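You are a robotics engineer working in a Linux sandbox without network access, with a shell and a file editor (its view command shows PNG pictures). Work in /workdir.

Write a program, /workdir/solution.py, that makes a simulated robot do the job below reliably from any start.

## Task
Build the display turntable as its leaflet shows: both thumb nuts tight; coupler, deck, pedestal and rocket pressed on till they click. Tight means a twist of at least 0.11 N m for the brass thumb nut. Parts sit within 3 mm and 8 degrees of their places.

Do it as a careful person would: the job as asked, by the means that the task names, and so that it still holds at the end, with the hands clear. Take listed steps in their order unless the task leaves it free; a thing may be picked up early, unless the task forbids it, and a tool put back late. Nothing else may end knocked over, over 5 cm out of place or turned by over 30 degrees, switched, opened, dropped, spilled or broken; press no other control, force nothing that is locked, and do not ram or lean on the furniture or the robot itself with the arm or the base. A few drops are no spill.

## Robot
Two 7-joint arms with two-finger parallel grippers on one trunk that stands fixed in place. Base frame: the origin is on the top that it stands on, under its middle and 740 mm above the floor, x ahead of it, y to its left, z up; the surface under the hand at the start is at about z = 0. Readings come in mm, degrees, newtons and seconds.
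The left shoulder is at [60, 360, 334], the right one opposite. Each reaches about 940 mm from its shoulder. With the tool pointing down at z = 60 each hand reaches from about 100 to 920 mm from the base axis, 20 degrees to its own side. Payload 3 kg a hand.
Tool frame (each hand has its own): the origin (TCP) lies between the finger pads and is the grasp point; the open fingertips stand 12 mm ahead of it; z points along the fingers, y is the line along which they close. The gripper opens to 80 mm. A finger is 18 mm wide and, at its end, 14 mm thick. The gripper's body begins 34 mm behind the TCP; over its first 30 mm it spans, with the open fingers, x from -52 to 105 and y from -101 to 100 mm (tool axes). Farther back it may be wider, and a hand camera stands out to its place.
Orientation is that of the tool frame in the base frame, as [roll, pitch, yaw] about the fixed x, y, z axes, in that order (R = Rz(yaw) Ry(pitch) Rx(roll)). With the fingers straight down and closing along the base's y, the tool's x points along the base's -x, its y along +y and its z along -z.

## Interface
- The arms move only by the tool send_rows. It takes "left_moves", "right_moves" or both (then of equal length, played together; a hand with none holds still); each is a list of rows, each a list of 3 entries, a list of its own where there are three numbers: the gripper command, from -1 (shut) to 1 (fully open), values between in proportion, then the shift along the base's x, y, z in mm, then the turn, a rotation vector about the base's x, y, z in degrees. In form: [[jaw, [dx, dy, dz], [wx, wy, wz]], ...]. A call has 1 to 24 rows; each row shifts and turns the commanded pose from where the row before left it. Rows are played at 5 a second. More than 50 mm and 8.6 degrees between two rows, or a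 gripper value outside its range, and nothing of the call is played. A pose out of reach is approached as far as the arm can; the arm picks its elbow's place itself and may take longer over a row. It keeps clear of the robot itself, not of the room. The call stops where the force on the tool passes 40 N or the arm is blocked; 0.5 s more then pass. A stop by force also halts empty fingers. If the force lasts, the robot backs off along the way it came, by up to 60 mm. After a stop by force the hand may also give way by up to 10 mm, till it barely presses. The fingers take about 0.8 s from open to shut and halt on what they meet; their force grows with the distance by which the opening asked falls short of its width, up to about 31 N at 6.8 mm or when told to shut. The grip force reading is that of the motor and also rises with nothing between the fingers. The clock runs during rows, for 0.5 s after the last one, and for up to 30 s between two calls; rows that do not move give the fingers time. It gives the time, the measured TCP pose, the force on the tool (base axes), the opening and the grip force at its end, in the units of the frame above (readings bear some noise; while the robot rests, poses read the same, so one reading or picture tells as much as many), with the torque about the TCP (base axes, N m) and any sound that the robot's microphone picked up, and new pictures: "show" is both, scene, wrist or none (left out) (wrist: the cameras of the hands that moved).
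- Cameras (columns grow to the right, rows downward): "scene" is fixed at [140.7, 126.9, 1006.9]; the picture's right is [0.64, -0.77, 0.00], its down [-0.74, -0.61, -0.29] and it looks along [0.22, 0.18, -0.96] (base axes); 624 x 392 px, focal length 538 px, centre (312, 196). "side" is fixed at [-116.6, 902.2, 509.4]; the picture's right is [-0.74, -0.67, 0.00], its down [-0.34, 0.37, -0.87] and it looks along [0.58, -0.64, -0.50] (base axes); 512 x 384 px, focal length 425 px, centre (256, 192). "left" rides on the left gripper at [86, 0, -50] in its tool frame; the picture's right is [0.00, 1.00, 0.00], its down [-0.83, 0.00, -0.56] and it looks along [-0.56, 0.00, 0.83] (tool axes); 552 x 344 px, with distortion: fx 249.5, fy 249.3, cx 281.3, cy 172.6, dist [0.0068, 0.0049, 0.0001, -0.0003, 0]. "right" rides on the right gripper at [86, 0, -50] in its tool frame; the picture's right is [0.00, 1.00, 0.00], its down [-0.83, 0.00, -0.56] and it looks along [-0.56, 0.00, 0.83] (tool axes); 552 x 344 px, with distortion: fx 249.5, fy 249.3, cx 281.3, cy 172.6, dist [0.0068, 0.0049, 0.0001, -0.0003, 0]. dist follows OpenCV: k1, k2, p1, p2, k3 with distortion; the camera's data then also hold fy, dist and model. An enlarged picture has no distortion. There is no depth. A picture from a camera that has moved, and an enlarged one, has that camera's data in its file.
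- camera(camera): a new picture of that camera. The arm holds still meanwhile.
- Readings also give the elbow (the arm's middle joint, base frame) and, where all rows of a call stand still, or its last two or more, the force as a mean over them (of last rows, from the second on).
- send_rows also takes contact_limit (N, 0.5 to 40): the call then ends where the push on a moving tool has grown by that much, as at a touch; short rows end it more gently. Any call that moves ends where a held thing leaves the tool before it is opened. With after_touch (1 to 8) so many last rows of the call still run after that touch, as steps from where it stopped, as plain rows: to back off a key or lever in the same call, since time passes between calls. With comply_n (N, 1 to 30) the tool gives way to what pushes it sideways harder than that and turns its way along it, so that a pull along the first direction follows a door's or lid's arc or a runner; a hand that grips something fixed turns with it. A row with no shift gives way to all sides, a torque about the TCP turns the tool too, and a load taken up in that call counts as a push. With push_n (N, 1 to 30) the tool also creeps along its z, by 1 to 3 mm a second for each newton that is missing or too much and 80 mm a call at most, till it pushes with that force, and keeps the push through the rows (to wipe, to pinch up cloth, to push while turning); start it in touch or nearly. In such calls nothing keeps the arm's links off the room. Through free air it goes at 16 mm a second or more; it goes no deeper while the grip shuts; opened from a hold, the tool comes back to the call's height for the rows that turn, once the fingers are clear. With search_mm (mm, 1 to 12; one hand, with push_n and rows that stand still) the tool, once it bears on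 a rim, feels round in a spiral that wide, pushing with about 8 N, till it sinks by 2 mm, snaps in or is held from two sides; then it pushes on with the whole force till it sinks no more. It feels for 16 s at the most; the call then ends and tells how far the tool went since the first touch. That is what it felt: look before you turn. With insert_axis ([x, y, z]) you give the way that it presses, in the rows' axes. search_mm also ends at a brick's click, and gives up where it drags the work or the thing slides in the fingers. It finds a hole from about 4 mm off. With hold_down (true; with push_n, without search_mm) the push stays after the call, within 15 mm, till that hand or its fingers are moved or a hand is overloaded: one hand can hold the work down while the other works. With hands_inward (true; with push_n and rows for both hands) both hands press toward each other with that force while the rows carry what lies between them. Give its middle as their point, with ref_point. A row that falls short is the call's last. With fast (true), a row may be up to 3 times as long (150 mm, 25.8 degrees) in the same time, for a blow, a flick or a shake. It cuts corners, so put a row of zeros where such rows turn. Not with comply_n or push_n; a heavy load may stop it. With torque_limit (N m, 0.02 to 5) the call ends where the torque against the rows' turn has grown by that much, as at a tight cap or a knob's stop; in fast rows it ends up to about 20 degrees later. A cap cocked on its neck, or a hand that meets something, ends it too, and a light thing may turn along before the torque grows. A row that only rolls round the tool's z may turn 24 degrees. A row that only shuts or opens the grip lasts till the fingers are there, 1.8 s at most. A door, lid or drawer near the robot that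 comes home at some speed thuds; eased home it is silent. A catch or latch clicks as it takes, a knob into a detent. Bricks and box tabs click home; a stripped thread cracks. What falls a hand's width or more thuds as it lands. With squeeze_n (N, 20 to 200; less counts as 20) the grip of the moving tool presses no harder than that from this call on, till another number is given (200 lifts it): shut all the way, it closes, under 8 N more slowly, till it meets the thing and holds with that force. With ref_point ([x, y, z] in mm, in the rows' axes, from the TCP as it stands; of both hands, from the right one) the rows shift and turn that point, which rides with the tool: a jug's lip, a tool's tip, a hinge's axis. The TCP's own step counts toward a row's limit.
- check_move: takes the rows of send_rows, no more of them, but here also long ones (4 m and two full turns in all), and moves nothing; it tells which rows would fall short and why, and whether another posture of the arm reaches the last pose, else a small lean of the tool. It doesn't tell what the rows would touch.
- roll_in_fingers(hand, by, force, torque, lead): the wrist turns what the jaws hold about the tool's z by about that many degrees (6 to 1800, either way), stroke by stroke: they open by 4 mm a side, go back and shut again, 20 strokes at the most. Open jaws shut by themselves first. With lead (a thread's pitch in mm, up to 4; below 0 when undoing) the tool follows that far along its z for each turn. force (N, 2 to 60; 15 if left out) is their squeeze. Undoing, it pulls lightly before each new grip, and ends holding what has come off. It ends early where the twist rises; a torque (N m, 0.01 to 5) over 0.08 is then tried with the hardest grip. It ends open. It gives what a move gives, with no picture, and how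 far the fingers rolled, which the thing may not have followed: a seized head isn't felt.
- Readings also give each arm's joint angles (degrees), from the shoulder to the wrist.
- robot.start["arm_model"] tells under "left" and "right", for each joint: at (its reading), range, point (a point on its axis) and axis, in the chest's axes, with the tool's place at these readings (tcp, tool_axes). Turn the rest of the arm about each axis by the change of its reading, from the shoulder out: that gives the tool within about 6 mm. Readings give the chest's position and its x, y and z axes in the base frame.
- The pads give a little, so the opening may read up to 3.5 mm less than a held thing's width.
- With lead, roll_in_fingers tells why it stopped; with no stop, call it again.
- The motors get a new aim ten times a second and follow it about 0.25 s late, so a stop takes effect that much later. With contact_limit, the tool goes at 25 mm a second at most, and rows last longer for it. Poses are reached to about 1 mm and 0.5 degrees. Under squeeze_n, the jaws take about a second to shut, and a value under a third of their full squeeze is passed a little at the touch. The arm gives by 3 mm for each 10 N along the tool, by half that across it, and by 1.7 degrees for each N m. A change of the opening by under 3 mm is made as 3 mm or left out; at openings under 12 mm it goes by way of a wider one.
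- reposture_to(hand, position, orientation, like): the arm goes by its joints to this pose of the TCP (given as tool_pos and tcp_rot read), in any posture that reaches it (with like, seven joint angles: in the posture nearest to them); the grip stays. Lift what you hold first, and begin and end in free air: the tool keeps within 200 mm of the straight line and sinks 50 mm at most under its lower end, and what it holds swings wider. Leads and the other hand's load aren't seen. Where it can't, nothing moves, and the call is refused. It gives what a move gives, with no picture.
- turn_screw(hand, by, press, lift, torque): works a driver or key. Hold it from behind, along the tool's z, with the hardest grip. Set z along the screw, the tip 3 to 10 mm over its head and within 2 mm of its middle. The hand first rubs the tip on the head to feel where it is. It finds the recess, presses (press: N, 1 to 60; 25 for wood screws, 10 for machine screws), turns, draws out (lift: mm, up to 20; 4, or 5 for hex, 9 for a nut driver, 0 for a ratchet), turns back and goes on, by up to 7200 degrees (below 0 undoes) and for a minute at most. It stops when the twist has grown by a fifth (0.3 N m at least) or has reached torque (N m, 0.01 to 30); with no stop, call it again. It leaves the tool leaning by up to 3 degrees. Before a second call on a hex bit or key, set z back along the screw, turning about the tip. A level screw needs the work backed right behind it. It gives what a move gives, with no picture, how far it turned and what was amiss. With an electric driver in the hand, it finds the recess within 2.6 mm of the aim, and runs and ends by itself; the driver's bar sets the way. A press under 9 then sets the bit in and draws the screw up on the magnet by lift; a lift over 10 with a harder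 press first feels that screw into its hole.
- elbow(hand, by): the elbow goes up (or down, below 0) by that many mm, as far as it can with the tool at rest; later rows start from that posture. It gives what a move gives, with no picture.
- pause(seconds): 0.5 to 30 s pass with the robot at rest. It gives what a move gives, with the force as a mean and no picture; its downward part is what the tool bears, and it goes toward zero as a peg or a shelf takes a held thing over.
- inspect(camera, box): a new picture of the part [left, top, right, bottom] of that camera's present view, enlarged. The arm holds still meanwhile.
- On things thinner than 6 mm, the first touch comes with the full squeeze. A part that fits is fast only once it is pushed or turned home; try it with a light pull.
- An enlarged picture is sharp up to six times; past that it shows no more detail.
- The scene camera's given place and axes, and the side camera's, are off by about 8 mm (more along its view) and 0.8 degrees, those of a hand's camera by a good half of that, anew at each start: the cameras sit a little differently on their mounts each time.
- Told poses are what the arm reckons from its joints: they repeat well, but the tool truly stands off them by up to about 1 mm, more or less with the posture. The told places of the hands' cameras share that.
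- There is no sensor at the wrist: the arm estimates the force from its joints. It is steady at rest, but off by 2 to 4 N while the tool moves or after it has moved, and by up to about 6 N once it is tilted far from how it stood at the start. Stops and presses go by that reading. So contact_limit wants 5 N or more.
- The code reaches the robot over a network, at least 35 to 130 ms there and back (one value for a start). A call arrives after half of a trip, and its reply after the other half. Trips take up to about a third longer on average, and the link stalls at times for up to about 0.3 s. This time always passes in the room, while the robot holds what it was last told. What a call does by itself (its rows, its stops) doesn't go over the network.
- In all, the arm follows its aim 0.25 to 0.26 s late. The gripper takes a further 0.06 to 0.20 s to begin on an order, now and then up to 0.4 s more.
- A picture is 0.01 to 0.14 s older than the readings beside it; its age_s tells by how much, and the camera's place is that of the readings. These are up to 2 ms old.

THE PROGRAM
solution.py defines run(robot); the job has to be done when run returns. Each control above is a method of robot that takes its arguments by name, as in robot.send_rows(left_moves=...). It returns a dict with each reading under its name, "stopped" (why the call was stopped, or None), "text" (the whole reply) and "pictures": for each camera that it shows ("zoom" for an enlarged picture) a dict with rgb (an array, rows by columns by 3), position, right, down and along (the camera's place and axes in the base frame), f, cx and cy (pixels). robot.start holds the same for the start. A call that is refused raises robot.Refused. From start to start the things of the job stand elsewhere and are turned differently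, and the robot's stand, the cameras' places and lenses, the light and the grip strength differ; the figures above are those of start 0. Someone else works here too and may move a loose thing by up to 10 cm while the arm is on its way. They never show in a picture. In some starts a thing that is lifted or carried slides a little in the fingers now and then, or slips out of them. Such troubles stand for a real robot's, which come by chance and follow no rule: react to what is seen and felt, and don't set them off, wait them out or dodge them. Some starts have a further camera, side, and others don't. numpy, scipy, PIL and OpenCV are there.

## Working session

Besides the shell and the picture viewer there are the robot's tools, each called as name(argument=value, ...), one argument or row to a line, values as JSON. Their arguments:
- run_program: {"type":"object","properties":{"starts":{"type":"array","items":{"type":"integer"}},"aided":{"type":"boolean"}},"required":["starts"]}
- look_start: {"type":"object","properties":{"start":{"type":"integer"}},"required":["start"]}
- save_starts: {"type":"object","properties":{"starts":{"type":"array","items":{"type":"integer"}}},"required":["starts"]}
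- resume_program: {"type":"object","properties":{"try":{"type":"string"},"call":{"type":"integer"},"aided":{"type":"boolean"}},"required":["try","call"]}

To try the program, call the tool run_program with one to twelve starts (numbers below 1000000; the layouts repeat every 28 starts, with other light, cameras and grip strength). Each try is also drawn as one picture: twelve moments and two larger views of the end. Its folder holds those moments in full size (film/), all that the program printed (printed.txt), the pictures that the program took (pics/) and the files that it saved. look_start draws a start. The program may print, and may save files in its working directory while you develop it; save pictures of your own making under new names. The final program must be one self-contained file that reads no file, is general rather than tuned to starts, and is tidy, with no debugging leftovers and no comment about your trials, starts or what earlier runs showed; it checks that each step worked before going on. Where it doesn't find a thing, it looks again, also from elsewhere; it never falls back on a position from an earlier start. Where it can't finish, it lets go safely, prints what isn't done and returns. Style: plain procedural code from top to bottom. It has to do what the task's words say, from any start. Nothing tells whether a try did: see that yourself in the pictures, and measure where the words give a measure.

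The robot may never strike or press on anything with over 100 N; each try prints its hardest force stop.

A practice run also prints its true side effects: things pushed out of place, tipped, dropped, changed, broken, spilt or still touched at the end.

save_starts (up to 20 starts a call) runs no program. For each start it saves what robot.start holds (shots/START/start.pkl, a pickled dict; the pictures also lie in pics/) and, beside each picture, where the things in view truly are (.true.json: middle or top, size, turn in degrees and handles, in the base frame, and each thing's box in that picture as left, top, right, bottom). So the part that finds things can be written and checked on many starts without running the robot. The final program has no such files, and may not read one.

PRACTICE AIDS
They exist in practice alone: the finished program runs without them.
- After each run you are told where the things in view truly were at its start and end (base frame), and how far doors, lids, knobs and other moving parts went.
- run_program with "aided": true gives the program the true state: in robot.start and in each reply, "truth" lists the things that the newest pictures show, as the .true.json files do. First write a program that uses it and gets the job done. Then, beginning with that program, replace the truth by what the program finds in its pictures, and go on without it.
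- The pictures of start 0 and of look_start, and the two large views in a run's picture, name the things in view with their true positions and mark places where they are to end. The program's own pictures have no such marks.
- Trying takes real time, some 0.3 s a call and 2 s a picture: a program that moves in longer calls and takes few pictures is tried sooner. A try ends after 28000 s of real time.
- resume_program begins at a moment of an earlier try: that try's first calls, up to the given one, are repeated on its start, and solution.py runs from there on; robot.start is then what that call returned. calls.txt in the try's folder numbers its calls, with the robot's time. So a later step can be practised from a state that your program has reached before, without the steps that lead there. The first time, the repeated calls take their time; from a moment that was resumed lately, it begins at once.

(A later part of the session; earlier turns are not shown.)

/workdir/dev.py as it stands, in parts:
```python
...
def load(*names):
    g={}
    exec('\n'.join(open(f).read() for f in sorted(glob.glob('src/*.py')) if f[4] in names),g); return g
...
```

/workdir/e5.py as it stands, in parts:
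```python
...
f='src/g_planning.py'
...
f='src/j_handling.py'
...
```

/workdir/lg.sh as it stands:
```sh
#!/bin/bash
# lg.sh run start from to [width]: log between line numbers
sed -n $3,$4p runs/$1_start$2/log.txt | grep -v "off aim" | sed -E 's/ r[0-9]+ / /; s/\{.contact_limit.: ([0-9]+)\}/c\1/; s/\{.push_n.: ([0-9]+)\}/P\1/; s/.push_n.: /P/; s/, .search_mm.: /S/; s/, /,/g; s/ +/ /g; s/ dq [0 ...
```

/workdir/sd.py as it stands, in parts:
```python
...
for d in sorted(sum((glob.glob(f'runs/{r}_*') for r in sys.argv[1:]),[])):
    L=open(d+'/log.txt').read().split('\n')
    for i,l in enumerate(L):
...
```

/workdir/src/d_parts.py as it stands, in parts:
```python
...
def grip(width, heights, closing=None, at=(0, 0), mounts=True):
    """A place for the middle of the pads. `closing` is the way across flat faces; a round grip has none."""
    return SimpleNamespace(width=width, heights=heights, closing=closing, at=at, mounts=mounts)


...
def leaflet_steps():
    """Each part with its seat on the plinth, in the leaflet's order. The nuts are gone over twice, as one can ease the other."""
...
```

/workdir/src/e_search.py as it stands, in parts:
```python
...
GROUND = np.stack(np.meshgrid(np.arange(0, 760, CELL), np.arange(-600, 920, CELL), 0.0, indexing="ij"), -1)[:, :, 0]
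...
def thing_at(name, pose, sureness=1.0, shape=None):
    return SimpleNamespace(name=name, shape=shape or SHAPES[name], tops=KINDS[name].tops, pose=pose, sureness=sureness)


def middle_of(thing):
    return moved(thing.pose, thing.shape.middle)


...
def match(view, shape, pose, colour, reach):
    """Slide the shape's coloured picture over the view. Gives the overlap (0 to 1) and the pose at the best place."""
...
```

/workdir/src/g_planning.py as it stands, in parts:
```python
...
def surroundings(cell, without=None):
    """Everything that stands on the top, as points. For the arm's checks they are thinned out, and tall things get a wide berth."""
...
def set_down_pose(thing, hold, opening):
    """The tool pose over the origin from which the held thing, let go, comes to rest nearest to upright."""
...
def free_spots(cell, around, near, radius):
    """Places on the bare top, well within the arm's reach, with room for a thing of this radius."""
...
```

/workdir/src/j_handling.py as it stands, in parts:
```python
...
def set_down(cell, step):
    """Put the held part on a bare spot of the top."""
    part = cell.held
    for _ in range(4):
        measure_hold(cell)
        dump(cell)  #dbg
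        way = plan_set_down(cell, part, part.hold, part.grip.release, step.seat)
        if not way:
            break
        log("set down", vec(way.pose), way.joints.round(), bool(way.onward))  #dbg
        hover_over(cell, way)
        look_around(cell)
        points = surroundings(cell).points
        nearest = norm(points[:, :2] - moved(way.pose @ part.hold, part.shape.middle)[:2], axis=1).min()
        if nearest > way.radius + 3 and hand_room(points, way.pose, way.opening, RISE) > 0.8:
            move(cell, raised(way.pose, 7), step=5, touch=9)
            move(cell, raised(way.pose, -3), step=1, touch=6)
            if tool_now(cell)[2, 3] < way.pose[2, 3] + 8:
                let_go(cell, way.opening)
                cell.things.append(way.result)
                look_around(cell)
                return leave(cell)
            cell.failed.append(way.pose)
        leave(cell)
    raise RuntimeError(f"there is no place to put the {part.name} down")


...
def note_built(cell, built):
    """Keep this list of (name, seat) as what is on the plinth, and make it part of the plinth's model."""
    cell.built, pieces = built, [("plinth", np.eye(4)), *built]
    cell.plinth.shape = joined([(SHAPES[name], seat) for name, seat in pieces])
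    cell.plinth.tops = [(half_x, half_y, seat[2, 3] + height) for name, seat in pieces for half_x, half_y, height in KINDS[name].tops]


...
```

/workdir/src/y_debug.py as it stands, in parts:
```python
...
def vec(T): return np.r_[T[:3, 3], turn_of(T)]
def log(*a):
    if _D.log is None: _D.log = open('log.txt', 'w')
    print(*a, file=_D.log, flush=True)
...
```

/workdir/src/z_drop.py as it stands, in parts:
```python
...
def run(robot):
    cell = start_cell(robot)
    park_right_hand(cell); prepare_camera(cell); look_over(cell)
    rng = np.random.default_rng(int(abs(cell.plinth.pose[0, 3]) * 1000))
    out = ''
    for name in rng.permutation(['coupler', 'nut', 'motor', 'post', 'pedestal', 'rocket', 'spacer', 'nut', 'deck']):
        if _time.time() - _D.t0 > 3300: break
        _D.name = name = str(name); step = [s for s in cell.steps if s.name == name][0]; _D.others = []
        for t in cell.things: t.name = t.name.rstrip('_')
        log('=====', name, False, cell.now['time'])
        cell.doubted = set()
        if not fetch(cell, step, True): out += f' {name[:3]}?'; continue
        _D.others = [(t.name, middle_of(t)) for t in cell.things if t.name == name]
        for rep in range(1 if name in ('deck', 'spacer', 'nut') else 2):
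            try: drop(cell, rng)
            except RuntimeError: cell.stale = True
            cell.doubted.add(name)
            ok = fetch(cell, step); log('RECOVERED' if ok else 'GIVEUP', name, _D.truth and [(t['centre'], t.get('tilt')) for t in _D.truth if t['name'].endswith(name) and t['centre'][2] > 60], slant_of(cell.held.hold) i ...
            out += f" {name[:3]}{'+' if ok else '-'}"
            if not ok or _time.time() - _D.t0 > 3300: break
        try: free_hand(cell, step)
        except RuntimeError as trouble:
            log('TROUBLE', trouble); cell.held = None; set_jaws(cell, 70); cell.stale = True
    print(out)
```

run_program(
  starts=[280,281,283,284,285,286,287,288,293,296,298,304],
  aided=true,
)

```text
start 280: the program ran to its end; ended at 1267 s after 600 calls; force stops 0; side effects: none; picture: runs/045_start280/film.png
truly, at the start (base frame, mm): square turntable plinth middle [332.0, 261.0, 28.0], turned -92.0 degrees; teal gear motor middle [295.0, 414.0, 18.0], turned -90.0 degrees; nylon spacer middle [469.0, 552.0, 10.0], turned 31.0 degrees; nylon spacer middle [475.0, 485.0, 10.0], turned -8.0 degrees; roller post middle [450.0, 336.0, 21.0], turned 97.0 degrees; roller post middle [493.0, 404.0, 21.0], turned -63.0 degrees; roller post middle [517.0, 515.0, 21.0], turned 80.0 degrees; roller post middle [462.0, 281.0, 21.0], turned -166.0 degrees; brass thumb nut middle [448.0, 423.0, 7.0], turned -144.0 degrees; brass thumb nut middle [338.0, 487.0, 7.0], turned 136.0 degrees; cross coupler middle [150.0, 502.0, 13.0], turned 68.0 degrees; round card deck middle [353.0, 38.0, 10.0], turned -79.0 degrees; round pedestal middle [472.0, 229.0, 21.0], turned -166.0 degrees; model rocket middle [523.0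, 0.0, 13.0], turned 60.0 degrees; white patch lead middle [461.0, -122.0, 3.0]; pin rack middle [390.0, 475.0, 7.0], turned -90.0 degrees
truly, at the end (base frame, mm): square turntable plinth middle [332.0, 261.0, 28.0], turned -92.0 degrees; teal gear motor middle [295.0, 414.0, 18.0], turned -90.0 degrees; nylon spacer middle [469.0, 552.0, 10.0], turned 31.0 degrees; nylon spacer middle [475.0, 485.0, 10.0], turned -8.0 degrees; roller post middle [455.0, 355.0, 21.0], turned 54.0 degrees; roller post middle [493.0, 404.0, 21.0], turned -63.0 degrees; roller post middle [517.0, 515.0, 21.0], turned 80.0 degrees; roller post middle [439.0, 329.0, 21.0], turned -53.0 degrees; brass thumb nut middle [448.0, 423.0, 7.0], turned -144.0 degrees; brass thumb nut middle [316.0, 515.0, 7.0], turned 83.0 degrees; cross coupler middle [150.0, 502.0, 13.0], turned 68.0 degrees; round card deck middle [224.0, 55.0, 10.0], turned -122.0 degrees; round pedestal middle [132.0, -72.0, 21.0], turned 26.0 degrees; model rocket middle [523.0, 0.0, 13.0], turned 60.0 degrees; yellow patch lead middle [285.0, -122.0, 3.0]; yellow banana plug middle [264.0, -218.0, 6.0], turned 0.0 degrees
 nut+ dec+ ped+ ped+

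start 281: the program ran to its end; ended at 1379 s after 670 calls; force stops 0; side effects: rig blue lead b was pushed out of place; rig blue lead was pushed out of place; picture: runs/045_start281/film.png
truly, at the start (base frame, mm): square turntable plinth middle [346.0, 360.0, 28.0], turned -87.0 degrees; teal gear motor middle [301.0, 520.0, 18.0], turned -101.0 degrees; nylon spacer middle [492.0, 605.0, 10.0], turned 16.0 degrees; nylon spacer middle [182.0, 264.0, 10.0], turned -3.0 degrees; roller post middle [172.0, 583.0, 21.0], turned -20.0 degrees; roller post middle [420.0, 490.0, 21.0], turned -11.0 degrees; roller post middle [496.0, 426.0, 21.0], turned 149.0 degrees; roller post middle [211.0, 479.0, 21.0], turned 44.0 degrees; brass thumb nut middle [129.0, 459.0, 7.0], turned -44.0 degrees; brass thumb nut middle [444.0, 594.0, 7.0], turned -151.0 degrees; cross coupler middle [297.0, 649.0, 13.0], turned 22.0 degrees; round card deck middle [286.0, 149.0, 10.0], turned -82.0 degrees; round pedestal middle [581.0, 153.0, 21.0], turned -65.0 degrees; model rocket middle [468.0, 92.0, 15.0], turned 92.0 degrees; white patch lead middle [461.0, -22.0, 3.0]; turntable leaflet middle [630.0, 427.0, 133.0], turned -89.0 degrees
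truly, at the end (base frame, mm): 
 spa+ nut- roc+

start 283: the program ran to its end; ended at 1485 s after 737 calls; force stops 0; side effects: none; picture: runs/045_start283/film.png
truly, at the start (base frame, mm): square turntable plinth middle [338.0, 262.0, 28.0], turned -92.0 degrees; teal gear motor middle [185.0, 444.0, 18.0], turned -135.0 degrees; nylon spacer middle [265.0, 475.0, 10.0], turned -80.0 degrees; nylon spacer middle [401.0, 385.0, 10.0], turned 135.0 degrees; roller post middle [525.0, 529.0, 21.0], turned 131.0 degrees; roller post middle [486.0, 420.0, 21.0], turned 65.0 degrees; roller post middle [197.0, 283.0, 21.0], turned -55.0 degrees; roller post middle [461.0, 338.0, 21.0], turned 26.0 degrees; brass thumb nut middle [472.0, 283.0, 7.0], turned 111.0 degrees; brass thumb nut middle [468.0, 237.0, 7.0], turned 47.0 degrees; cross coupler middle [259.0, 559.0, 13.0], turned 87.0 degrees; round card deck middle [225.0, 57.0, 10.0], turned -80.0 degrees; round pedestal middle [462.0, 82.0, 21.0], turned 107.0 degrees; model rocket middle [541.0, -21.0, 15.0], turned 139.0 degrees; turntable leaflet middle [634.0, 270.0, 133.0], turned -90.0 degrees; white patch lead middle [461.0, -122.0, 3.0]
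truly, at the end (base frame, mm): square turntable plinth middle [338.0, 262.0, 28.0], turned -92.0 degrees; teal gear motor middle [185.0, 444.0, 18.0], turned -135.0 degrees; nylon spacer middle [265.0, 475.0, 10.0], turned -80.0 degrees; nylon spacer middle [401.0, 385.0, 10.0], turned 135.0 degrees; roller post middle [525.0, 529.0, 21.0], turned 131.0 degrees; roller post middle [492.0, 442.0, 21.0], turned 79.0 degrees; roller post middle [197.0, 283.0, 21.0], turned -55.0 degrees; roller post middle [486.0, 426.0, 10.0], turned 169.0 degrees; brass thumb nut middle [481.0, 152.0, 7.0], turned 176.0 degrees; brass thumb nut middle [468.0, 237.0, 7.0], turned 47.0 degrees; cross coupler middle [259.0, 559.0, 13.0], turned 87.0 degrees; round card deck middle [136.0, 76.0, 10.0], turned -79.0 degrees; round pedestal middle [425.0, 75.0, 21.0], turned 22.0 degrees; model rocket middle [313.0, 39.0, 15.0], turned -162.0 degrees; pin rack middle [390.0, 475.0, 7.0], turned -90.0 degrees; turntable leaflet middle [634.0, 270.0, 133.0], turned -90.0 degrees
 ped+ ped+ roc+ roc+ nut+ pos-

start 284: the program ran to its end; ended at 1579 s after 754 calls; force stops 0; side effects: none; picture: runs/045_start284/film.png
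truly, at the start (base frame, mm): square turntable plinth middle [314.0, 257.0, 28.0], turned -96.0 degrees; teal gear motor middle [281.0, 426.0, 18.0], turned -93.0 degrees; nylon spacer middle [493.0, 262.0, 10.0], turned -115.0 degrees; nylon spacer middle [263.0, 504.0, 10.0], turned 160.0 degrees; roller post middle [326.0, 509.0, 21.0], turned -53.0 degrees; roller post middle [442.0, 493.0, 21.0], turned -65.0 degrees; roller post middle [518.0, 524.0, 21.0], turned -74.0 degrees; roller post middle [504.0, 316.0, 21.0], turned 143.0 degrees; brass thumb nut middle [444.0, 538.0, 7.0], turned -148.0 degrees; brass thumb nut middle [490.0, 406.0, 7.0], turned -48.0 degrees; cross coupler middle [122.0, 503.0, 13.0], turned 86.0 degrees; round card deck middle [260.0, 44.0, 10.0], turned 104.0 degrees; round pedestal middle [475.0, 190.0, 21.0], turned -64.0 degrees; model rocket middle [452.0, 96.0, 15.0], turned -167.0 degrees; turntable leaflet middle [634.0, 270.0, 133.0], turned -90.0 degrees; pin rack middle [390.0, 475.0, 7.0], turned -90.0 degrees
truly, at the end (base frame, mm): 
 nut+ mot+ mot- spa+ ped-

start 285: the program ran to its end; ended at 1630 s after 793 calls; force stops 0; side effects: none; picture: runs/045_start285/film.png
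truly, at the start (base frame, mm): square turntable plinth middle [290.0, 120.0, 28.0], turned -90.0 degrees; teal gear motor middle [130.0, 144.0, 18.0], turned 114.0 degrees; nylon spacer middle [216.0, 264.0, 10.0], turned 44.0 degrees; nylon spacer middle [395.0, 403.0, 10.0], turned 50.0 degrees; roller post middle [271.0, 274.0, 21.0], turned 3.0 degrees; roller post middle [387.0, 286.0, 21.0], turned 141.0 degrees; roller post middle [430.0, 300.0, 21.0], turned 45.0 degrees; roller post middle [438.0, 113.0, 21.0], turned -11.0 degrees; brass thumb nut middle [293.0, 397.0, 7.0], turned 43.0 degrees; brass thumb nut middle [412.0, 172.0, 7.0], turned 41.0 degrees; cross coupler middle [199.0, 377.0, 13.0], turned -140.0 degrees; round card deck middle [165.0, -98.0, 10.0], turned -70.0 degrees; round pedestal middle [427.0, 7.0, 21.0], turned 90.0 degrees; model rocket middle [357.0, -62.0, 15.0], turned -93.0 degrees; turntable leaflet middle [584.0, 120.0, 133.0], turned -90.0 degrees; white patch lead middle [411.0, -272.0, 3.0]
truly, at the end (base frame, mm): square turntable plinth middle [283.0, 115.0, 28.0], turned -95.0 degrees; teal gear motor middle [160.0, 90.0, 21.0], turned -52.0 degrees; nylon spacer middle [216.0, 264.0, 10.0], turned 44.0 degrees; nylon spacer middle [395.0, 403.0, 10.0], turned 50.0 degrees; roller post middle [271.0, 274.0, 21.0], turned 3.0 degrees; roller post middle [387.0, 286.0, 21.0], turned 141.0 degrees; roller post middle [430.0, 300.0, 21.0], turned 45.0 degrees; roller post middle [438.0, 113.0, 21.0], turned -11.0 degrees; brass thumb nut middle [293.0, 397.0, 7.0], turned 43.0 degrees; brass thumb nut middle [433.0, 228.0, 7.0], turned -161.0 degrees; cross coupler middle [199.0, 377.0, 13.0], turned -140.0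 degrees; round card deck middle [217.0, -87.0, 10.0], turned -52.0 degrees; round pedestal middle [463.0, 46.0, 21.0], turned 68.0 degrees; model rocket middle [422.0, -106.0, 13.0], turned -134.0 degrees; white patch lead middle [411.0, -272.0, 3.0]; blue patch lead middle [323.0, -272.0, 3.0]
 dec+ nut+ nut+ mot- roc-

start 286: the program ran to its end; ended at 1448 s after 696 calls; force stops 0; side effects: none; picture: runs/045_start286/film.png
truly, at the start (base frame, mm): square turntable plinth middle [300.0, 119.0, 28.0], turned -92.0 degrees; teal gear motor middle [230.0, 279.0, 18.0], turned -88.0 degrees; nylon spacer middle [430.0, 140.0, 10.0], turned 41.0 degrees; nylon spacer middle [145.0, 206.0, 10.0], turned -98.0 degrees; roller post middle [384.0, 376.0, 21.0], turned -111.0 degrees; roller post middle [550.0, 388.0, 21.0], turned -60.0 degrees; roller post middle [478.0, 413.0, 21.0], turned -146.0 degrees; roller post middle [329.0, -35.0, 21.0], turned 41.0 degrees; brass thumb nut middle [392.0, 270.0, 7.0], turned 13.0 degrees; brass thumb nut middle [397.0, 318.0, 7.0], turned 133.0 degrees; cross coupler middle [205.0, 431.0, 13.0], turned -98.0 degrees; round card deck middle [201.0, -98.0, 10.0], turned -10.0 degrees; round pedestal middle [122.0, 49.0, 21.0], turned -26.0 degrees; model rocket middle [484.0, -155.0, 15.0], turned -149.0 degrees; turntable leaflet middle [584.0, 120.0, 133.0], turned -90.0 degrees; pin rack middle [340.0, 325.0, 7.0], turned -90.0 degrees
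truly, at the end (base frame, mm): square turntable plinth middle [300.0, 119.0, 28.0], turned -92.0 degrees; teal gear motor middle [230.0, 279.0, 18.0], turned -88.0 degrees; nylon spacer middle [327.0, 13.0, 6.0], turned 147.0 degrees; nylon spacer middle [145.0, 206.0, 10.0], turned -98.0 degrees; roller post middle [384.0, 376.0, 21.0], turned -111.0 degrees; roller post middle [550.0, 388.0, 21.0], turned -60.0 degrees; roller post middle [478.0, 413.0, 21.0], turned -146.0 degrees; roller post middle [220.0, -65.0, 14.0], turned -130.0 degrees; brass thumb nut middle [429.0, 253.0, 7.0], turned -52.0 degrees; brass thumb nut middle [397.0, 318.0, 7.0], turned 133.0 degrees; cross coupler middle [205.0, 431.0, 13.0], turned -98.0 degrees; round card deck middle [201.0, -98.0, 10.0], turned -10.0 degrees; round pedestal middle [122.0, 49.0, 21.0], turned -26.0 degrees; model rocket middle [356.0, -77.0, 13.0], turned 145.0 degrees; pin rack middle [340.0, 325.0, 7.0], turned -90.0 degrees; turntable leaflet middle [584.0, 120.0, 133.0], turned -90.0 degrees
 spa+ pos- roc+ roc+ nut+

start 287: the program ran to its end; ended at 1648 s after 778 calls; force stops 0; side effects: none; picture: runs/045_start287/film.png
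truly, at the start (base frame, mm): square turntable plinth middle [290.0, 120.0, 28.0], turned -90.0 degrees; teal gear motor middle [245.0, 264.0, 18.0], turned -90.0 degrees; nylon spacer middle [418.0, 269.0, 10.0], turned 96.0 degrees; nylon spacer middle [440.0, 327.0, 10.0], turned 126.0 degrees; roller post middle [389.0, 294.0, 21.0], turned -90.0 degrees; roller post middle [451.0, 113.0, 21.0], turned 23.0 degrees; roller post middle [386.0, 410.0, 21.0], turned -13.0 degrees; roller post middle [407.0, 102.0, 21.0], turned -153.0 degrees; brass thumb nut middle [439.0, 179.0, 7.0], turned 12.0 degrees; brass thumb nut middle [427.0, -30.0, 7.0], turned -96.0 degrees; cross coupler middle [212.0, 365.0, 13.0], turned -50.0 degrees; round card deck middle [267.0, -112.0, 10.0], turned -101.0 degrees; round pedestal middle [429.0, 41.0, 21.0], turned -141.0 degrees; model rocket middle [407.0, -156.0, 15.0], turned 95.0 degrees; turntable leaflet middle [584.0, 120.0, 133.0], turned -90.0 degrees; pin rack middle [340.0, 325.0, 7.0], turned -90.0 degrees
truly, at the end (base frame, mm): square turntable plinth middle [290.0, 120.0, 28.0], turned -90.0 degrees; teal gear motor middle [363.0, -25.0, 18.0], turned -73.0 degrees; nylon spacer middle [418.0, 269.0, 10.0], turned 96.0 degrees; nylon spacer middle [440.0, 327.0, 10.0], turned 126.0 degrees; roller post middle [389.0, 294.0, 21.0], turned -90.0 degrees; roller post middle [451.0, 113.0, 21.0], turned 23.0 degrees; roller post middle [386.0, 410.0, 21.0], turned -13.0 degrees; roller post middle [160.0, -17.0, 21.0], turned -138.0 degrees; brass thumb nut middle [440.0, 179.0, 7.0], turned 12.0 degrees; brass thumb nut middle [427.0, -30.0, 7.0], turned -96.0 degrees; cross coupler middle [306.0, 406.0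, 13.0], turned -47.0 degrees; round card deck middle [267.0, -112.0, 10.0], turned -101.0 degrees; round pedestal middle [429.0, 41.0, 21.0], turned -141.0 degrees; model rocket middle [407.0, -156.0, 15.0], turned 95.0 degrees; turntable leaflet middle [584.0, 120.0, 133.0], turned -90.0 degrees; blue patch lead middle [323.0, -272.0, 3.0]
 cou- pos+ pos+ mot+ mot-

start 288: the program ran to its end; ended at 1434 s after 769 calls; force stops 0; side effects: none; picture: runs/045_start288/film.png
truly, at the start (base frame, mm): square turntable plinth middle [314.0, 158.0, 28.0], turned -87.0 degrees; teal gear motor middle [289.0, 333.0, 18.0], turned -98.0 degrees; nylon spacer middle [468.0, 305.0, 10.0], turned -141.0 degrees; nylon spacer middle [437.0, 220.0, 10.0], turned 47.0 degrees; roller post middle [556.0, 443.0, 21.0], turned -93.0 degrees; roller post middle [460.0, 269.0, 21.0], turned -141.0 degrees; roller post middle [483.0, 201.0, 21.0], turned 43.0 degrees; roller post middle [169.0, 402.0, 21.0], turned 82.0 degrees; brass thumb nut middle [487.0, 371.0, 7.0], turned -151.0 degrees; brass thumb nut middle [360.0, 294.0, 7.0], turned -68.0 degrees; cross coupler middle [297.0, 447.0, 13.0], turned -81.0 degrees; round card deck middle [243.0, -46.0, 10.0], turned -10.0 degrees; round pedestal middle [401.0, -80.0, 21.0], turned -78.0 degrees; model rocket middle [480.0, 65.0, 15.0], turned 156.0 degrees; turntable leaflet middle [634.0, 170.0, 133.0], turned -90.0 degrees; pin rack middle [390.0, 375.0, 7.0], turned -90.0 degrees
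truly, at the end (base frame, mm): 
 ped+ ped+ dec+ mot- nut- spa+

start 293: the program ran to its end; ended at 1459 s after 709 calls; force stops 0; side effects: none; picture: runs/045_start293/film.png
truly, at the start (base frame, mm): square turntable plinth middle [340.0, 170.0, 28.0], turned -90.0 degrees; teal gear motor middle [312.0, 325.0, 18.0], turned -84.0 degrees; nylon spacer middle [267.0, 414.0, 10.0], turned -109.0 degrees; nylon spacer middle [431.0, 293.0, 10.0], turned -140.0 degrees; roller post middle [472.0, 366.0, 21.0], turned 95.0 degrees; roller post middle [477.0, 126.0, 21.0], turned -60.0 degrees; roller post middle [208.0, 234.0, 21.0], turned 71.0 degrees; roller post middle [233.0, 300.0, 21.0], turned -21.0 degrees; brass thumb nut middle [502.0, 237.0, 7.0], turned -53.0 degrees; brass thumb nut middle [503.0, 300.0, 7.0], turned -172.0 degrees; cross coupler middle [189.0, 464.0, 13.0], turned -153.0 degrees; round card deck middle [289.0, -38.0, 10.0], turned -97.0 degrees; round pedestal middle [483.0, 33.0, 21.0], turned -88.0 degrees; model rocket middle [470.0, -105.0, 15.0], turned 39.0 degrees; turntable leaflet middle [634.0, 170.0, 133.0], turned -90.0 degrees; pin rack middle [390.0, 375.0, 7.0], turned -90.0 degrees
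truly, at the end (base frame, mm): square turntable plinth middle [340.0, 170.0, 28.0], turned -90.0 degrees; teal gear motor middle [336.0, 318.0, 18.0], turned -84.0 degrees; nylon spacer middle [267.0, 414.0, 10.0], turned -109.0 degrees; nylon spacer middle [504.0, 424.0, 10.0], turned 80.0 degrees; roller post middle [472.0, 366.0, 21.0], turned 95.0 degrees; roller post middle [477.0, 126.0, 21.0], turned -60.0 degrees; roller post middle [208.0, 234.0, 21.0], turned 71.0 degrees; roller post middle [233.0, 300.0, 21.0], turned -21.0 degrees; brass thumb nut middle [144.0, -55.0, 7.0], turned -32.0 degrees; brass thumb nut middle [503.0, 300.0, 7.0], turned -172.0 degrees; cross coupler middle [189.0, 464.0, 13.0], turned -153.0 degrees; round card deck middle [289.0, -38.0, 10.0], turned -97.0 degrees; round pedestal middle [433.0, 8.0, 21.0], turned -71.0 degrees; model rocket middle [470.0, -105.0, 15.0], turned 39.0 degrees; yellow patch lead middle [285.0, -222.0, 3.0]; blue patch lead middle [373.0, -222.0, 3.0]
 mot- spa+ ped+ ped+ nut+

start 296: the program ran to its end; ended at 1899 s after 863 calls; force stops 0; side effects: none; picture: runs/045_start296/film.png
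truly, at the start (base frame, mm): square turntable plinth middle [340.0, 170.0, 28.0], turned -90.0 degrees; teal gear motor middle [233.0, 350.0, 18.0], turned 116.0 degrees; nylon spacer middle [321.0, 297.0, 10.0], turned 36.0 degrees; nylon spacer middle [545.0, 436.0, 10.0], turned -68.0 degrees; roller post middle [480.0, 446.0, 21.0], turned -174.0 degrees; roller post middle [434.0, 314.0, 21.0], turned 67.0 degrees; roller post middle [434.0, 390.0, 21.0], turned -86.0 degrees; roller post middle [471.0, 132.0, 21.0], turned 53.0 degrees; brass thumb nut middle [476.0, 342.0, 7.0], turned -31.0 degrees; brass thumb nut middle [484.0, 410.0, 7.0], turned 145.0 degrees; cross coupler middle [174.0, 472.0, 13.0], turned -71.0 degrees; round card deck middle [284.0, -60.0, 10.0], turned -99.0 degrees; round pedestal middle [482.0, 204.0, 21.0], turned -53.0 degrees; model rocket middle [538.0, -131.0, 15.0], turned 77.0 degrees; turntable leaflet middle [631.0, 176.0, 133.0], turned -91.0 degrees; pin rack middle [390.0, 375.0, 7.0], turned -90.0 degrees
truly, at the end (base frame, mm): square turntable plinth middle [340.0, 170.0, 28.0], turned -90.0 degrees; teal gear motor middle [233.0, 350.0, 18.0], turned 116.0 degrees; nylon spacer middle [321.0, 297.0, 10.0], turned 36.0 degrees; nylon spacer middle [545.0, 436.0, 10.0], turned -68.0 degrees; roller post middle [480.0, 446.0, 21.0], turned -174.0 degrees; roller post middle [434.0, 314.0, 21.0], turned 67.0 degrees; roller post middle [434.0, 390.0, 21.0], turned -86.0 degrees; roller post middle [471.0, 132.0, 21.0], turned 53.0 degrees; brass thumb nut middle [476.0, 342.0, 7.0], turned -31.0 degrees; brass thumb nut middle [484.0, 410.0, 7.0], turned 145.0 degrees; cross coupler middle [449.0, -7.0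, 30.0], turned 6.0 degrees; round card deck middle [284.0, -60.0, 10.0], turned -99.0 degrees; round pedestal middle [482.0, 204.0, 21.0], turned -53.0 degrees; model rocket middle [538.0, -131.0, 15.0], turned 77.0 degrees; pin rack middle [390.0, 375.0, 7.0], turned -90.0 degrees; motor test rig middle [350.0, -520.0, 30.0], turned -90.0 degrees
 cou+ cou-

start 298: the program ran to its end; ended at 1279 s after 574 calls; force stops 0; side effects: none; picture: runs/045_start298/film.png
truly, at the start (base frame, mm): square turntable plinth middle [290.0, 120.0, 28.0], turned -90.0 degrees; teal gear motor middle [198.0, 274.0, 18.0], turned 86.0 degrees; nylon spacer middle [453.0, 103.0, 10.0], turned 111.0 degrees; nylon spacer middle [508.0, 382.0, 10.0], turned 21.0 degrees; roller post middle [297.0, 380.0, 21.0], turned -65.0 degrees; roller post middle [450.0, 191.0, 21.0], turned -77.0 degrees; roller post middle [157.0, 196.0, 21.0], turned -61.0 degrees; roller post middle [390.0, 254.0, 21.0], turned -45.0 degrees; brass thumb nut middle [414.0, 90.0, 7.0], turned -18.0 degrees; brass thumb nut middle [158.0, 128.0, 7.0], turned 132.0 degrees; cross coupler middle [216.0, 395.0, 13.0], turned -137.0 degrees; round card deck middle [187.0, -104.0, 10.0], turned -81.0 degrees; round pedestal middle [147.0, 49.0, 21.0], turned 11.0 degrees; model rocket middle [424.0, -115.0, 15.0], turned 107.0 degrees; turntable leaflet middle [584.0, 120.0, 133.0], turned -90.0 degrees; pin rack middle [340.0, 325.0, 7.0], turned -90.0 degrees
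truly, at the end (base frame, mm): square turntable plinth middle [304.0, 121.0, 28.0], turned -85.0 degrees; teal gear motor middle [259.0, 270.0, 18.0], turned 77.0 degrees; nylon spacer middle [453.0, 103.0, 10.0], turned 111.0 degrees; nylon spacer middle [508.0, 382.0, 10.0], turned 21.0 degrees; roller post middle [297.0, 380.0, 21.0], turned -65.0 degrees; roller post middle [473.0, 204.0, 10.0], turned -64.0 degrees; roller post middle [157.0, 196.0, 21.0], turned -61.0 degrees; roller post middle [390.0, 254.0, 21.0], turned -45.0 degrees; brass thumb nut middle [414.0, 90.0, 7.0], turned -18.0 degrees; brass thumb nut middle [158.0, 128.0, 7.0], turned 132.0 degrees; cross coupler middle [216.0, 395.0, 13.0], turned -137.0 degrees; round card deck middle [187.0, -104.0, 10.0], turned -81.0 degrees; round pedestal middle [332.0, -48.0, 21.0], turned 109.0 degrees; model rocket middle [424.0, -115.0, 15.0], turned 107.0 degrees; blue patch lead middle [323.0, -272.0, 3.0]; white patch lead middle [411.0, -272.0, 3.0]
 pos- mot? ped+

start 304: the program ran to its end; ended at 1603 s after 878 calls; force stops 0; side effects: none; picture: runs/045_start304/film.png
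truly, at the start (base frame, mm): square turntable plinth middle [340.0, 170.0, 28.0], turned -90.0 degrees; teal gear motor middle [251.0, 347.0, 18.0], turned -112.0 degrees; nylon spacer middle [495.0, 144.0, 10.0], turned 132.0 degrees; nylon spacer middle [513.0, 375.0, 10.0], turned -24.0 degrees; roller post middle [468.0, 253.0, 21.0], turned 103.0 degrees; roller post middle [487.0, 188.0, 21.0], turned 37.0 degrees; roller post middle [510.0, 241.0, 21.0], turned -100.0 degrees; roller post middle [418.0, 51.0, 21.0], turned 23.0 degrees; brass thumb nut middle [460.0, 317.0, 7.0], turned 101.0 degrees; brass thumb nut middle [161.0, 229.0, 7.0], turned 61.0 degrees; cross coupler middle [285.0, 464.0, 13.0], turned 54.0 degrees; round card deck middle [245.0, -43.0, 10.0], turned 88.0 degrees; round pedestal middle [379.0, -51.0, 21.0], turned -24.0 degrees; model rocket middle [522.0, -142.0, 15.0], turned 100.0 degrees; turntable leaflet middle [634.0, 170.0, 133.0], turned -90.0 degrees; pin rack middle [390.0, 375.0, 7.0], turned -90.0 degrees
truly, at the end (base frame, mm): square turntable plinth middle [340.0, 170.0, 28.0], turned -90.0 degrees; teal gear motor middle [251.0, 347.0, 18.0], turned -112.0 degrees; nylon spacer middle [495.0, 144.0, 10.0], turned 132.0 degrees; nylon spacer middle [513.0, 375.0, 10.0], turned -24.0 degrees; roller post middle [464.0, 416.0, 21.0], turned 114.0 degrees; roller post middle [487.0, 188.0, 21.0], turned 37.0 degrees; roller post middle [510.0, 241.0, 21.0], turned -100.0 degrees; roller post middle [279.0, -33.0, 11.0], turned 107.0 degrees; brass thumb nut middle [460.0, 317.0, 7.0], turned 101.0 degrees; brass thumb nut middle [161.0, 229.0, 7.0], turned 61.0 degrees; cross coupler middle [415.0, 526.0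, 13.0], turned -60.0 degrees; round card deck middle [245.0, -43.0, 10.0], turned 88.0 degrees; round pedestal middle [396.0, -54.0, 21.0], turned 177.0 degrees; model rocket middle [494.0, -60.0, 13.0], turned 44.0 degrees; pin rack middle [390.0, 375.0, 7.0], turned -90.0 degrees; turntable leaflet middle [634.0, 170.0, 133.0], turned -90.0 degrees
 roc- cou- ped+ ped+ pos+
```

```bash
cd /workdir; cat > ev.py <<'E'
import sys,glob,re
"ev.py RUN [start] : compact event story per drop"
for d in sorted(glob.glob(f'runs/{sys.argv[1]}_start{sys.argv[2] if len(sys.argv)>2 else "*"}')):
    L=open(d+'/log.txt').read().split('\n'); cur=None
    for i,l in enumerate(L):
        l=re.sub(r' +',' ',l).replace('[ ','[')
        if l.startswith('DROP'): cur=[f'{d[-3:]} L{i} {l.split()[1]}:']; lies=None
        if cur is None: continue
        if l.startswith('LIES'):
            x=[(tuple(int(v) for v in c),t) for c,y,t in eval(l[5:])]
            if x!=lies: cur.append('T'+str(x).replace(' ','')); lies=x
        elif l.startswith(('study','close')):
            m=re.match(r'(\w)\w+ (\S+) .*lean (\d+).*sure (\S+) .*?(t\d+ d\S+|T\?)$',l); cur.append(f'{m[1]}({m[3]}/{m[5]} {m[2][1:]} {m[4][1:]})' if m else l[:30])
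        elif l.startswith('plan'): cur.append('P'+(re.match(r'plan \((\d+)',l)[1]+'D'*('True' in l) if 'None' not in l else 'None'))
        elif l.startswith('set down'): cur.append('SD')
        elif l.startswith('shove'): cur.append('NUDGE' if l.endswith(' 0') else 'SHOVE')
        elif l.startswith('hold'): cur.append('h'+l.split()[-1][1:])
        elif l.startswith('TROUBLE'): cur.append('!'+l[8:44]+'!')
        elif l.startswith(('GIVEUP','RECOVERED')):
            if l[0]=='G' or '-a' in sys.argv or len(sys.argv)>2: print(*cur,l[0]+'\n')
            cur=None
E
python ev.py 045 | cut -c1-620
```

```text
281 L337 nut: T[] s(90/t0 d160.9 .26 .15) s(38/t0 d315.3 .16 .07) s(134/t0 d315.9 .12 .04) s(90/t0 d160.0 .23 .13) s(103/t0 d470.1 .22 .04) s(75/t0 d515.1 .21 .05) s(125/t0 d163.3 .28 .17) s(61/t0 d313.7 .16 .07) s(51/t0 d314.3 .12 .04) s(84/t0 d159.3 .23 .13) s(52/t0 d312.4 .16 .07) s(134/t0 d317.8 .12 .05) s(93/t0 d449.5 .14 .04) s(83/t0 d161.4 .25 .14) s(102/t0 d468.4 .22 .04) s(75/t0 d520.6 .19 .04) !no nut is to be seen where the hand ! G

283 L559 post: T[((482,402,10),90)] s(21/t0 d624.0 .15 .05) s(16/t0 d576.4 .27 .10) s(23/t90 d164.5 .18 .07) s(90/t90 d0.5 .80 .22) P126 c(90/t90 d1.1 .84 .42) !the fingers have not closed on the p! s(16/t90 d11.9 .31 .07) T[((489,432,21),0)] s(0/t0 d0.5 .67 .22) P76 c(0/t0 d1.2 .70 .30) !the fingers have not closed on the p! s(24/t0 d7.6 .36 .11) T[] s(90/t90 d0.6 .79 .24) P167 c(90/t90 d1.1 .80 .47) !the fingers have not closed on the p! s(90/t90 d0.5 .72 .21) P130 c(90/t90 d0.6 .67 .43) !the fingers have not closed on the p! G

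284 L247 motor: T[] s(132/t0 d721.1 .22 .07) s(41/t0 d742.9 .16 .05) s(46/t0 d750.3 .24 .07) s(51/t0 d734.9 .28 .08) s(127/t0 d753.6 .23 .06) s(79/t0 d735.9 .27 .08) !no motor is to be seen where the han! G

284 L615 pedestal: T[] s(131/t0 d104.8 .79 .45) P258 c(131/t0 d104.6 .59 .32) !the fingers have not closed on the p! s(131/t0 d104.5 .78 .44) P255 c(131/t0 d104.7 .59 .34) !the fingers have not closed on the p! s(131/t0 d114.8 .79 .40) P224 c(131/t0 d115.0 .55 .15) s(131/t0 d114.8 .81 .43) P219 c(131/t0 d115.7 .70 .33) !the fingers have not closed on the p! s(127/t0 d115.8 .29 .16) s(130/t0 d119.2 .22 .05) !the camera can't be brought to where! G

285 L404 motor: T[((169,88,21),151)] s(54/t151 d582.2 .24 .10) !no motor is to be seen where the han! G

285 L577 rocket: T[((396,3,13),95)] s(95/t95 d0.5 .81 .52) P98 c(95/t95 d1.6 .73 .53) !the fingers have not closed on the r! s(95/t95 d1.1 .66 .40) PNone NUDGE T[((406,20,13),95)] s(95/t95 d0.6 .72 .45) PNone s(96/t95 d65.6 .26 .11) s(61/t95 d57.2 .22 .09) NUDGE T[((412,33,13),95)] s(95/t95 d0.7 .73 .47) P101 c(95/t95 d1.5 .68 .48) h.77 SD s(95/t95 d1.2 .65 .42) P92D c(95/t95 d101.1 .06 .00) T[((471,-140,13),95)] s(95/t95 d1.6 .81 .51) P138 c(95/t95 d1.9 .75 .63) h.74 !there is no place to put the rocket ! h.74 !there is no place to put the rocket ! h.76 !there is no place to put the rocket ! G

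286 L229 post: T[((220,-65,14),90)] s(9/t90 d4.4 .27 .06) !the camera can't be brought to where! s(27/t90 d2.6 .24 .05) !there is no clear way for the arm! s(8/t90 d4.0 .27 .06) !the camera can't be brought to where! s(9/t90 d2.5 .26 .06) !the camera can't be brought to where! G

287 L56 coupler: T[((306,406,13),180)] s(180/t180 d0.3 .80 .47) P254 c(180/t180 d1.2 .72 .60) h.81 !there is no place to put the coupler! h.95 !there is no place to put the coupler! h.81 !there is no place to put the coupler! h.81 !there is no place to put the coupler! G

287 L597 motor: T[((358,231,32),41)] s(67/t41 d671.3 .25 .11) s(40/t41 d0.4 .71 .26) P51 c(40/t41 d0.9 .60 .24) h.69 SD s(99/t0 d10.1 .27 .12) T[((363,-25,18),0)] s(99/t0 d10.2 .27 .12) s(100/t0 d10.1 .27 .12) s(99/t0 d10.0 .26 .11) s(64/t0 d422.5 .23 .10) s(100/t0 d10.1 .29 .12) !no motor is to be seen where the han! G

288 L295 motor: T[((330,319,10),161)] !no motor is to be seen where the han! G

288 L461 nut: T[((92,278,9),90)] s(126/t90 d347.2 .18 .07) s(55/t90 d345.3 .17 .07) s(81/t90 d481.0 .16 .04) !the camera can't be brought to where! !the camera can't be brought to where! s(52/t90 d346.7 .17 .07) s(55/t90 d345.8 .19 .08) s(91/t0 d444.5 .11 .04) !the camera can't be brought to where! !the camera can't be brought to where! G

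293 L57 motor: T[((336,318,18),0)] s(128/t0 d7.8 .29 .13) s(135/t0 d5.8 .33 .15) P271 c(135/t0 d4.7 .24 .12) s(129/t0 d7.5 .28 .13) s(72/t0 d10.4 .24 .12) s(134/t0 d6.5 .30 .14) s(48/t0 d3.9 .26 .12) s(49/t0 d4.1 .25 .12) !no motor is to be seen where the han! G

296 L154 coupler: T[((500,48,13),155)] s(155/t155 d0.2 .76 .34) P250 c(155/t155 d0.8 .80 .54) h.7 SD s(180/t180 d0.2 .82 .52) P247 c(180/t180 d0.8 .58 .54) h.73 SD T[((449,-7,30),90)] s(96/t90 d632.0 .07 .03) s(170/t90 d624.5 .02 .01) s(131/t90 d880.0 .00 .00) s(29/t90 d651.5 .28 .13) s(29/t90 d651.4 .26 .13) s(34/t90 d756.4 .35 .15) P156 c(34/t90 d756.1 .27 .11) s(47/t90 d729.9 .34 .14) P45 c(47/t90 d730.5 .06 .02) s(180/t90 d739.2 .03 .02) s(23/t90 d743.5 .02 .01) s(17/t90 d643.5 .02 .01) s(85/t90 d629.6 .03 .01) s(168/t90 d640.5 .03 .01) s(168/t90 d688.5 .00 .00) s(29/t90 d650.4 .32 .15) PNone s(34/t90 d727.6 

298 L56 post: T[((473,204,10),90)] s(77/t90 d2.4 .36 .18) P313 c(77/t90 d2.9 .29 .17) s(32/t90 d16.4 .32 .12) s(77/t90 d2.5 .35 .17) P312 c(77/t90 d3.0 .27 .17) s(83/t90 d1.2 .35 .18) P389 c(83/t90 d2.4 .35 .20) !something is in the way of the finge! s(90/t90 d0.8 .74 .33) P330 c(90/t90 d0.7 .72 .35) !something is in the way of the finge! s(90/t90 d1.1 .69 .29) P352 c(90/t90 d1.6 .87 .57) !something is in the way of the finge! s(90/t90 d0.9 .85 .41) P364 c(90/t90 d0.5 .81 .35) !something is in the way of the finge! G

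304 L56 rocket: T[((473,-30,13),95)] s(95/t95 d0.4 .86 .55) P19 c(95/t95 d1.5 .86 .63) h.89 !there is no place to put the rocket ! h.9 !there is no place to put the rocket ! h.9 !there is no place to put the rocket ! h.91 !there is no place to put the rocket ! G

304 L165 coupler: T[((415,526,13),0)] s(0/t0 d0.5 .81 .56) P16D c(0/t0 d0.8 .88 .00) s(0/t0 d0.7 .82 .56) P17D c(0/t0 d1.0 .87 .00) s(0/t0 d0.5 .84 .59) P16D c(0/t0 d0.9 .89 .00) s(0/t0 d0.7 .79 .54) P16D c(0/t0 d0.9 .89 .00) s(0/t0 d0.6 .80 .55) P16D c(0/t0 d0.9 .87 .00) !the coupler is never where it was se! s(0/t0 d0.5 .82 .57) P16D c(0/t0 d0.9 .88 .00) s(0/t0 d0.6 .82 .55) P17D c(0/t0 d1.0 .86 .00) s(0/t0 d0.4 .78 .53) P16D c(0/t0 d0.9 .87 .00) s(0/t0 d0.6 .79 .55) P17D c(0/t0 d1.2 .87 .00) s(0/t0 d0.7 .80 .54) P17D c(0/t0 d1.1 .87 .00) !the coupler is never where it was se! s(0/t0 d0.6 .79 .55) P18D c(0/t0 d
```

```bash
cd /workdir; for s in 283 284 285; do grep -n "TROUBLE the fingers" runs/045_start$s/log.txt | cut -d: -f1 | head -4 | while read n; do sed -n "$((n-14)),${n}p" runs/045_start$s/log.txt | grep "^plan\|^close" | tail -2 | cut -c1-150 | tr -s ' '; ./lg.sh 045 $s $((n-4)) $((n-1)) 200; echo; done; done
```

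```text
plan (126, False, array([479.33, 426.19, 17.29, 14.63, 159.39, -2.58]), array([ -4., -7., -0., 161., 36., 9., -50.])) post [481.72 402.36 10.
close 0.84 post [481.26 402.84 10. ] lean 90 yaw -191 sure 0.42 T[482.0, 402.0, 10.0] y170.0 t90 d1.1
 #598 t1158.7 send9c9 [478.7,426.9,18.0] [D,20.0,169.4] F[1.5,-0.9,-0.5] w66.0 
 #599 t1164.3 send1 [478.7,426.9,18.0] [D,20.0,169.4] F[1.5,-1.0,-0.4] w33.4 
 #600 t1165.4 send1 [478.7,426.9,18.0] [D,20.0,169.4] F[1.5,-0.9,-0.5] w66.4 

plan (76, False, array([485.96, 420.28, 18.79, 174.49, -17.38, 30.77]), array([ -18., 12., 0., 132., -152., -21., -54.])) post [489.5 431.8
close 0.70 post [490.1 431.65 20.51] lean 0 yaw 79 sure 0.30 T[489.0, 432.0, 21.0] y79.0 t0 d1.2
 #652 t1278.6 send9c9 [486.5,420.7,18.4] [D,-19.9,-11.6] F[1.1,1.2,0.6] w49.9 
 #653 t1284.1 send1 [486.4,420.7,18.7] [D,-19.9,-11.6] F[1.0,1.0,1.2] w33.7 
 #654 t1285.1 send1 [486.4,420.7,18.6] [D,-19.9,-11.6] F[1.1,1.1,0.7] w49.7 

plan (167, False, array([478.65, 424.27, 18.37, 167.65, -16.72, 52.86]), array([ 4., -5., -5., 153., 112., 7., 57.])) post [483.63 411.02 10.
close 0.80 post [484.1 411.08 10. ] lean 90 yaw -191 sure 0.47 T[483.0, 411.0, 10.0] y169.0 t90 d1.1
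 #707 t1409.9 send9c9 [479.2,423.6,18.7] [D,-35.0,-11.1] F[1.0,-0.3,0.0] w43.8 
 #708 t1415.5 send1 [479.0,423.9,18.5] [D,-35.0,-11.1] F[0.8,-0.4,0.1] w33.4 
 #709 t1416.4 send1 [479.0,423.9,18.5] [D,-35.0,-11.1] F[0.7,-0.4,0.1] w44.4 

plan (130, False, array([486.4 , 435.52, 20.29, 15.51, 159.32, -2.73]), array([ -8., -6., 2., 159., 38., 10., -53.])) post [483.62 412.63 10.
close 0.67 post [483.47 413.2 10. ] lean 90 yaw -11 sure 0.43 T[484.0, 413.0, 10.0] y169.0 t90 d0.6
 #732 t1474.2 send9c9 [487.1,436.1,20.9] [D,20.0,168.7] F[2.7,-0.5,-0.4] w66.0 
 #733 t1479.8 send1 [487.1,436.0,20.9] [D,20.0,168.7] F[2.6,-0.5,-0.3] w33.4 
 #734 t1480.9 send1 [487.1,436.0,20.8] [D,20.0,168.7] F[2.6,-0.4,-0.3] w65.6 

plan (258, False, array([513.83, 301.9 , 26.22, -3.94, 179.96, 0. ]), array([ 5., -0., 2., 145., 0., 35., 10.])) pedestal [507.61 289.62 
close 0.59 pedestal [507.39 289.45 16.77] lean 131 yaw 0 sure 0.32 T[475.0, 190.0, 21.0] y-64.0 t0 d104.6
 #639 t1307.7 send9c9 [513.4,302.1,26.6] [D,-0.1,-177.1] F[0.4,2.4,0.3] w73.6 
 #640 t1313.2 send1 [513.2,302.3,27.1] [D,-0.2,-177.1] F[0.5,3.1,1.6] w56.9 
 #641 t1314.2 send1 [513.9,301.2,26.1] [D,-0.1,-177.1] F[-0.1,1.5,0.7] w74.0 

close 0.59 pedestal [509.4 288.86 16.77] lean 131 yaw -16 sure 0.34 T[475.0, 190.0, 21.0] y-64.0 t0 d104.7
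 #664 t1377.1 send9c9 [518.2,299.1,26.6] [D,0.0,167.3] F[0.1,0.8,0.2] w74.0 
 #665 t1378.8 send1 [518.2,299.0,26.5] [D,0.0,167.3] F[0.1,0.7,0.2] w45.4 
 #666 t1379.9 send1 [518.2,299.0,26.5] [D,0.0,167.3] F[0.1,0.8,0.2] w73.5 

close 0.70 pedestal [512.29 299.48 16.77] lean 131 yaw 7 sure 0.33 T[475.0, 190.0, 21.0] y-64.0 t0 d115.7
 #708 t1492.9 send9c9 [515.5,309.7,25.2] [D,-54.8,4.0] F[1.8,3.5,2.9] w73.5 
 #709 t1498.6 send1 [515.5,309.7,25.4] [D,-54.8,4.0] F[1.8,3.1,3.1] w56.9 
 #710 t1499.7 send1 [515.5,309.7,25.3] [D,-54.8,4.0] F[1.6,3.2,2.6] w74.0 

plan (98, False, array([417.69, -4.05, 23.58, 136.63, 117.18, -0. ]), array([ 45., 8., 0., 135., -0., 37., -53.])) rocket [395.5 3. 13
close 0.73 rocket [395.9 4.58 13.39] lean 95 yaw 86 sure 0.53 T[396.0, 3.0, 13.0] y-13.0 t95 d1.6
 #565 t1127.7 send9c9 [418.5,-3.0,24.5] [D,0.0,80.8] F[-0.3,-0.4,1.0] w76.8 
 #566 t1133.2 send1 [418.4,-3.0,24.3] [D,0.1,80.8] F[0.2,-0.5,1.5] w65.9 
 #567 t1134.2 send1 [418.3,-3.0,24.2] [D,0.1,80.8] F[-0.1,-0.5,1.2] w76.8 
```

```bash
cd /workdir; export OMP_NUM_THREADS=1 OPENBLAS_NUM_THREADS=1; cat > rc.py <<'E'
"rebuild a cell from a dump"
from rv import *
globals().update(load(*'abcdefghij'))
def cell_from(path):
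    d=pickle.load(open(path,'rb')); things=[thing_at(n.rstrip('_'),T,s) for n,T,s in d['things']]
    cell=SimpleNamespace(things=things,plinth=things[0],ground=np.unpackbits(d['ground'])[:GROUND[...,0].size].reshape(GROUND.shape[:2])>0,failed=d['failed'],refused=d['refused'],first_place=d['first'],now={'left_joint angles':d['joints'],'left_opening':d['opening']},held=None)
    if d['built']: note_built(cell,d['built'])
    if d['held']: n,T,h,g=d['held']; cell.held=SimpleNamespace(**vars(thing_at(n,T)),hold=h,grip=g)
    return cell
def dump_before(run,line):
    L=open(f'runs/{run}/log.txt').read().split('\n')[:line]; n=int([l for l in L if l.startswith('  #')][-1].split()[0][1:])
    return [f for f in sorted(glob.glob(f'runs/{run}/cell_*.pkl')) if int(f[-8:-4])<=n+4][-1]
SEATS={q.name:q.seat for q in leaflet_steps() if not q.turns}
E
cat > t43.py <<'E'
from rc import *
for run in ('045_start304','045_start285','045_start287'):
    L=open(f'runs/{run}/log.txt').read().split('\n'); i=[k for k,l in enumerate(L) if 'no place to put' in l][0]
    print(*[l[:130] for l in L[i-30:i] if l.startswith(('plan','hold'))],sep='\n')
    c=cell_from(dump_before(run,i)); p=c.held; s=set_down_pose(p,p.hold,p.grip.release); print(run,vec(p.hold),s and (vec(s.pose),s.cost,s.stage,s.opening,s.radius))
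    if s: print([x[:2] for x in free_spots(c,surroundings(c,p),middle_of(p),s.radius)])
E
python t43.py
```

```text
plan (19, False, array([471.34, -28.11,  16.61,  75.09, 163.59,  -0.  ]), array([ 42.,  15.,   2., 124.,  -1.,  41.,  -6.])) rocke
hold rocket [ 0.31 -0.02 -0.7  -0.02  1.03  0.65] 0.89
045_start304 [-45.48  -0.58  -0.64  32.99  81.2   36.58] (array([ -2.6 ,   0.07,  15.98,   0.  , 179.  ,   0.  ]), np.float64(11.815669639515459), np.int64(1), 32.0, np.float64(47.76635579374805))
[]
plan (138, False, array([ 468.24, -159.26,   19.17,  -66.79, -131.4 ,  -21.06]), array([ 51.,  60.,   2.,  46.,  -3., 109.,  -1.])
hold rocket [-0.06  0.03  1.28 -0.32 -0.87  0.86] 0.74
045_start285 [  44.8     0.89   35.94  -46.39 -113.62   27.71] (array([  14.51,   -0.19,   20.24,   -0.  , -144.  ,   -0.  ]), np.float64(13.58233179003059), np.int64(1), 32.0, np.float64(47.800300053191954))
[]
plan (254, False, array([306.16, 408.69,  29.75,  88.63, -92.19,  51.17]), array([-39.,  -7.,  -1., 160.,  40.,  79.,  20.])) coup
hold coupler [ 0.67  0.03 -0.44  0.63 -0.24  0.16] 0.81
045_start287 [ -1.57  -0.02   4.35  24.56 -56.41 -41.38] (array([-16.45,   0.15,  31.81,   0.  , 146.  ,   0.  ]), np.float64(353.6415777820442), np.int64(1), np.float64(67.1625048750495), np.float64(51.623960704387386))
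[]
```

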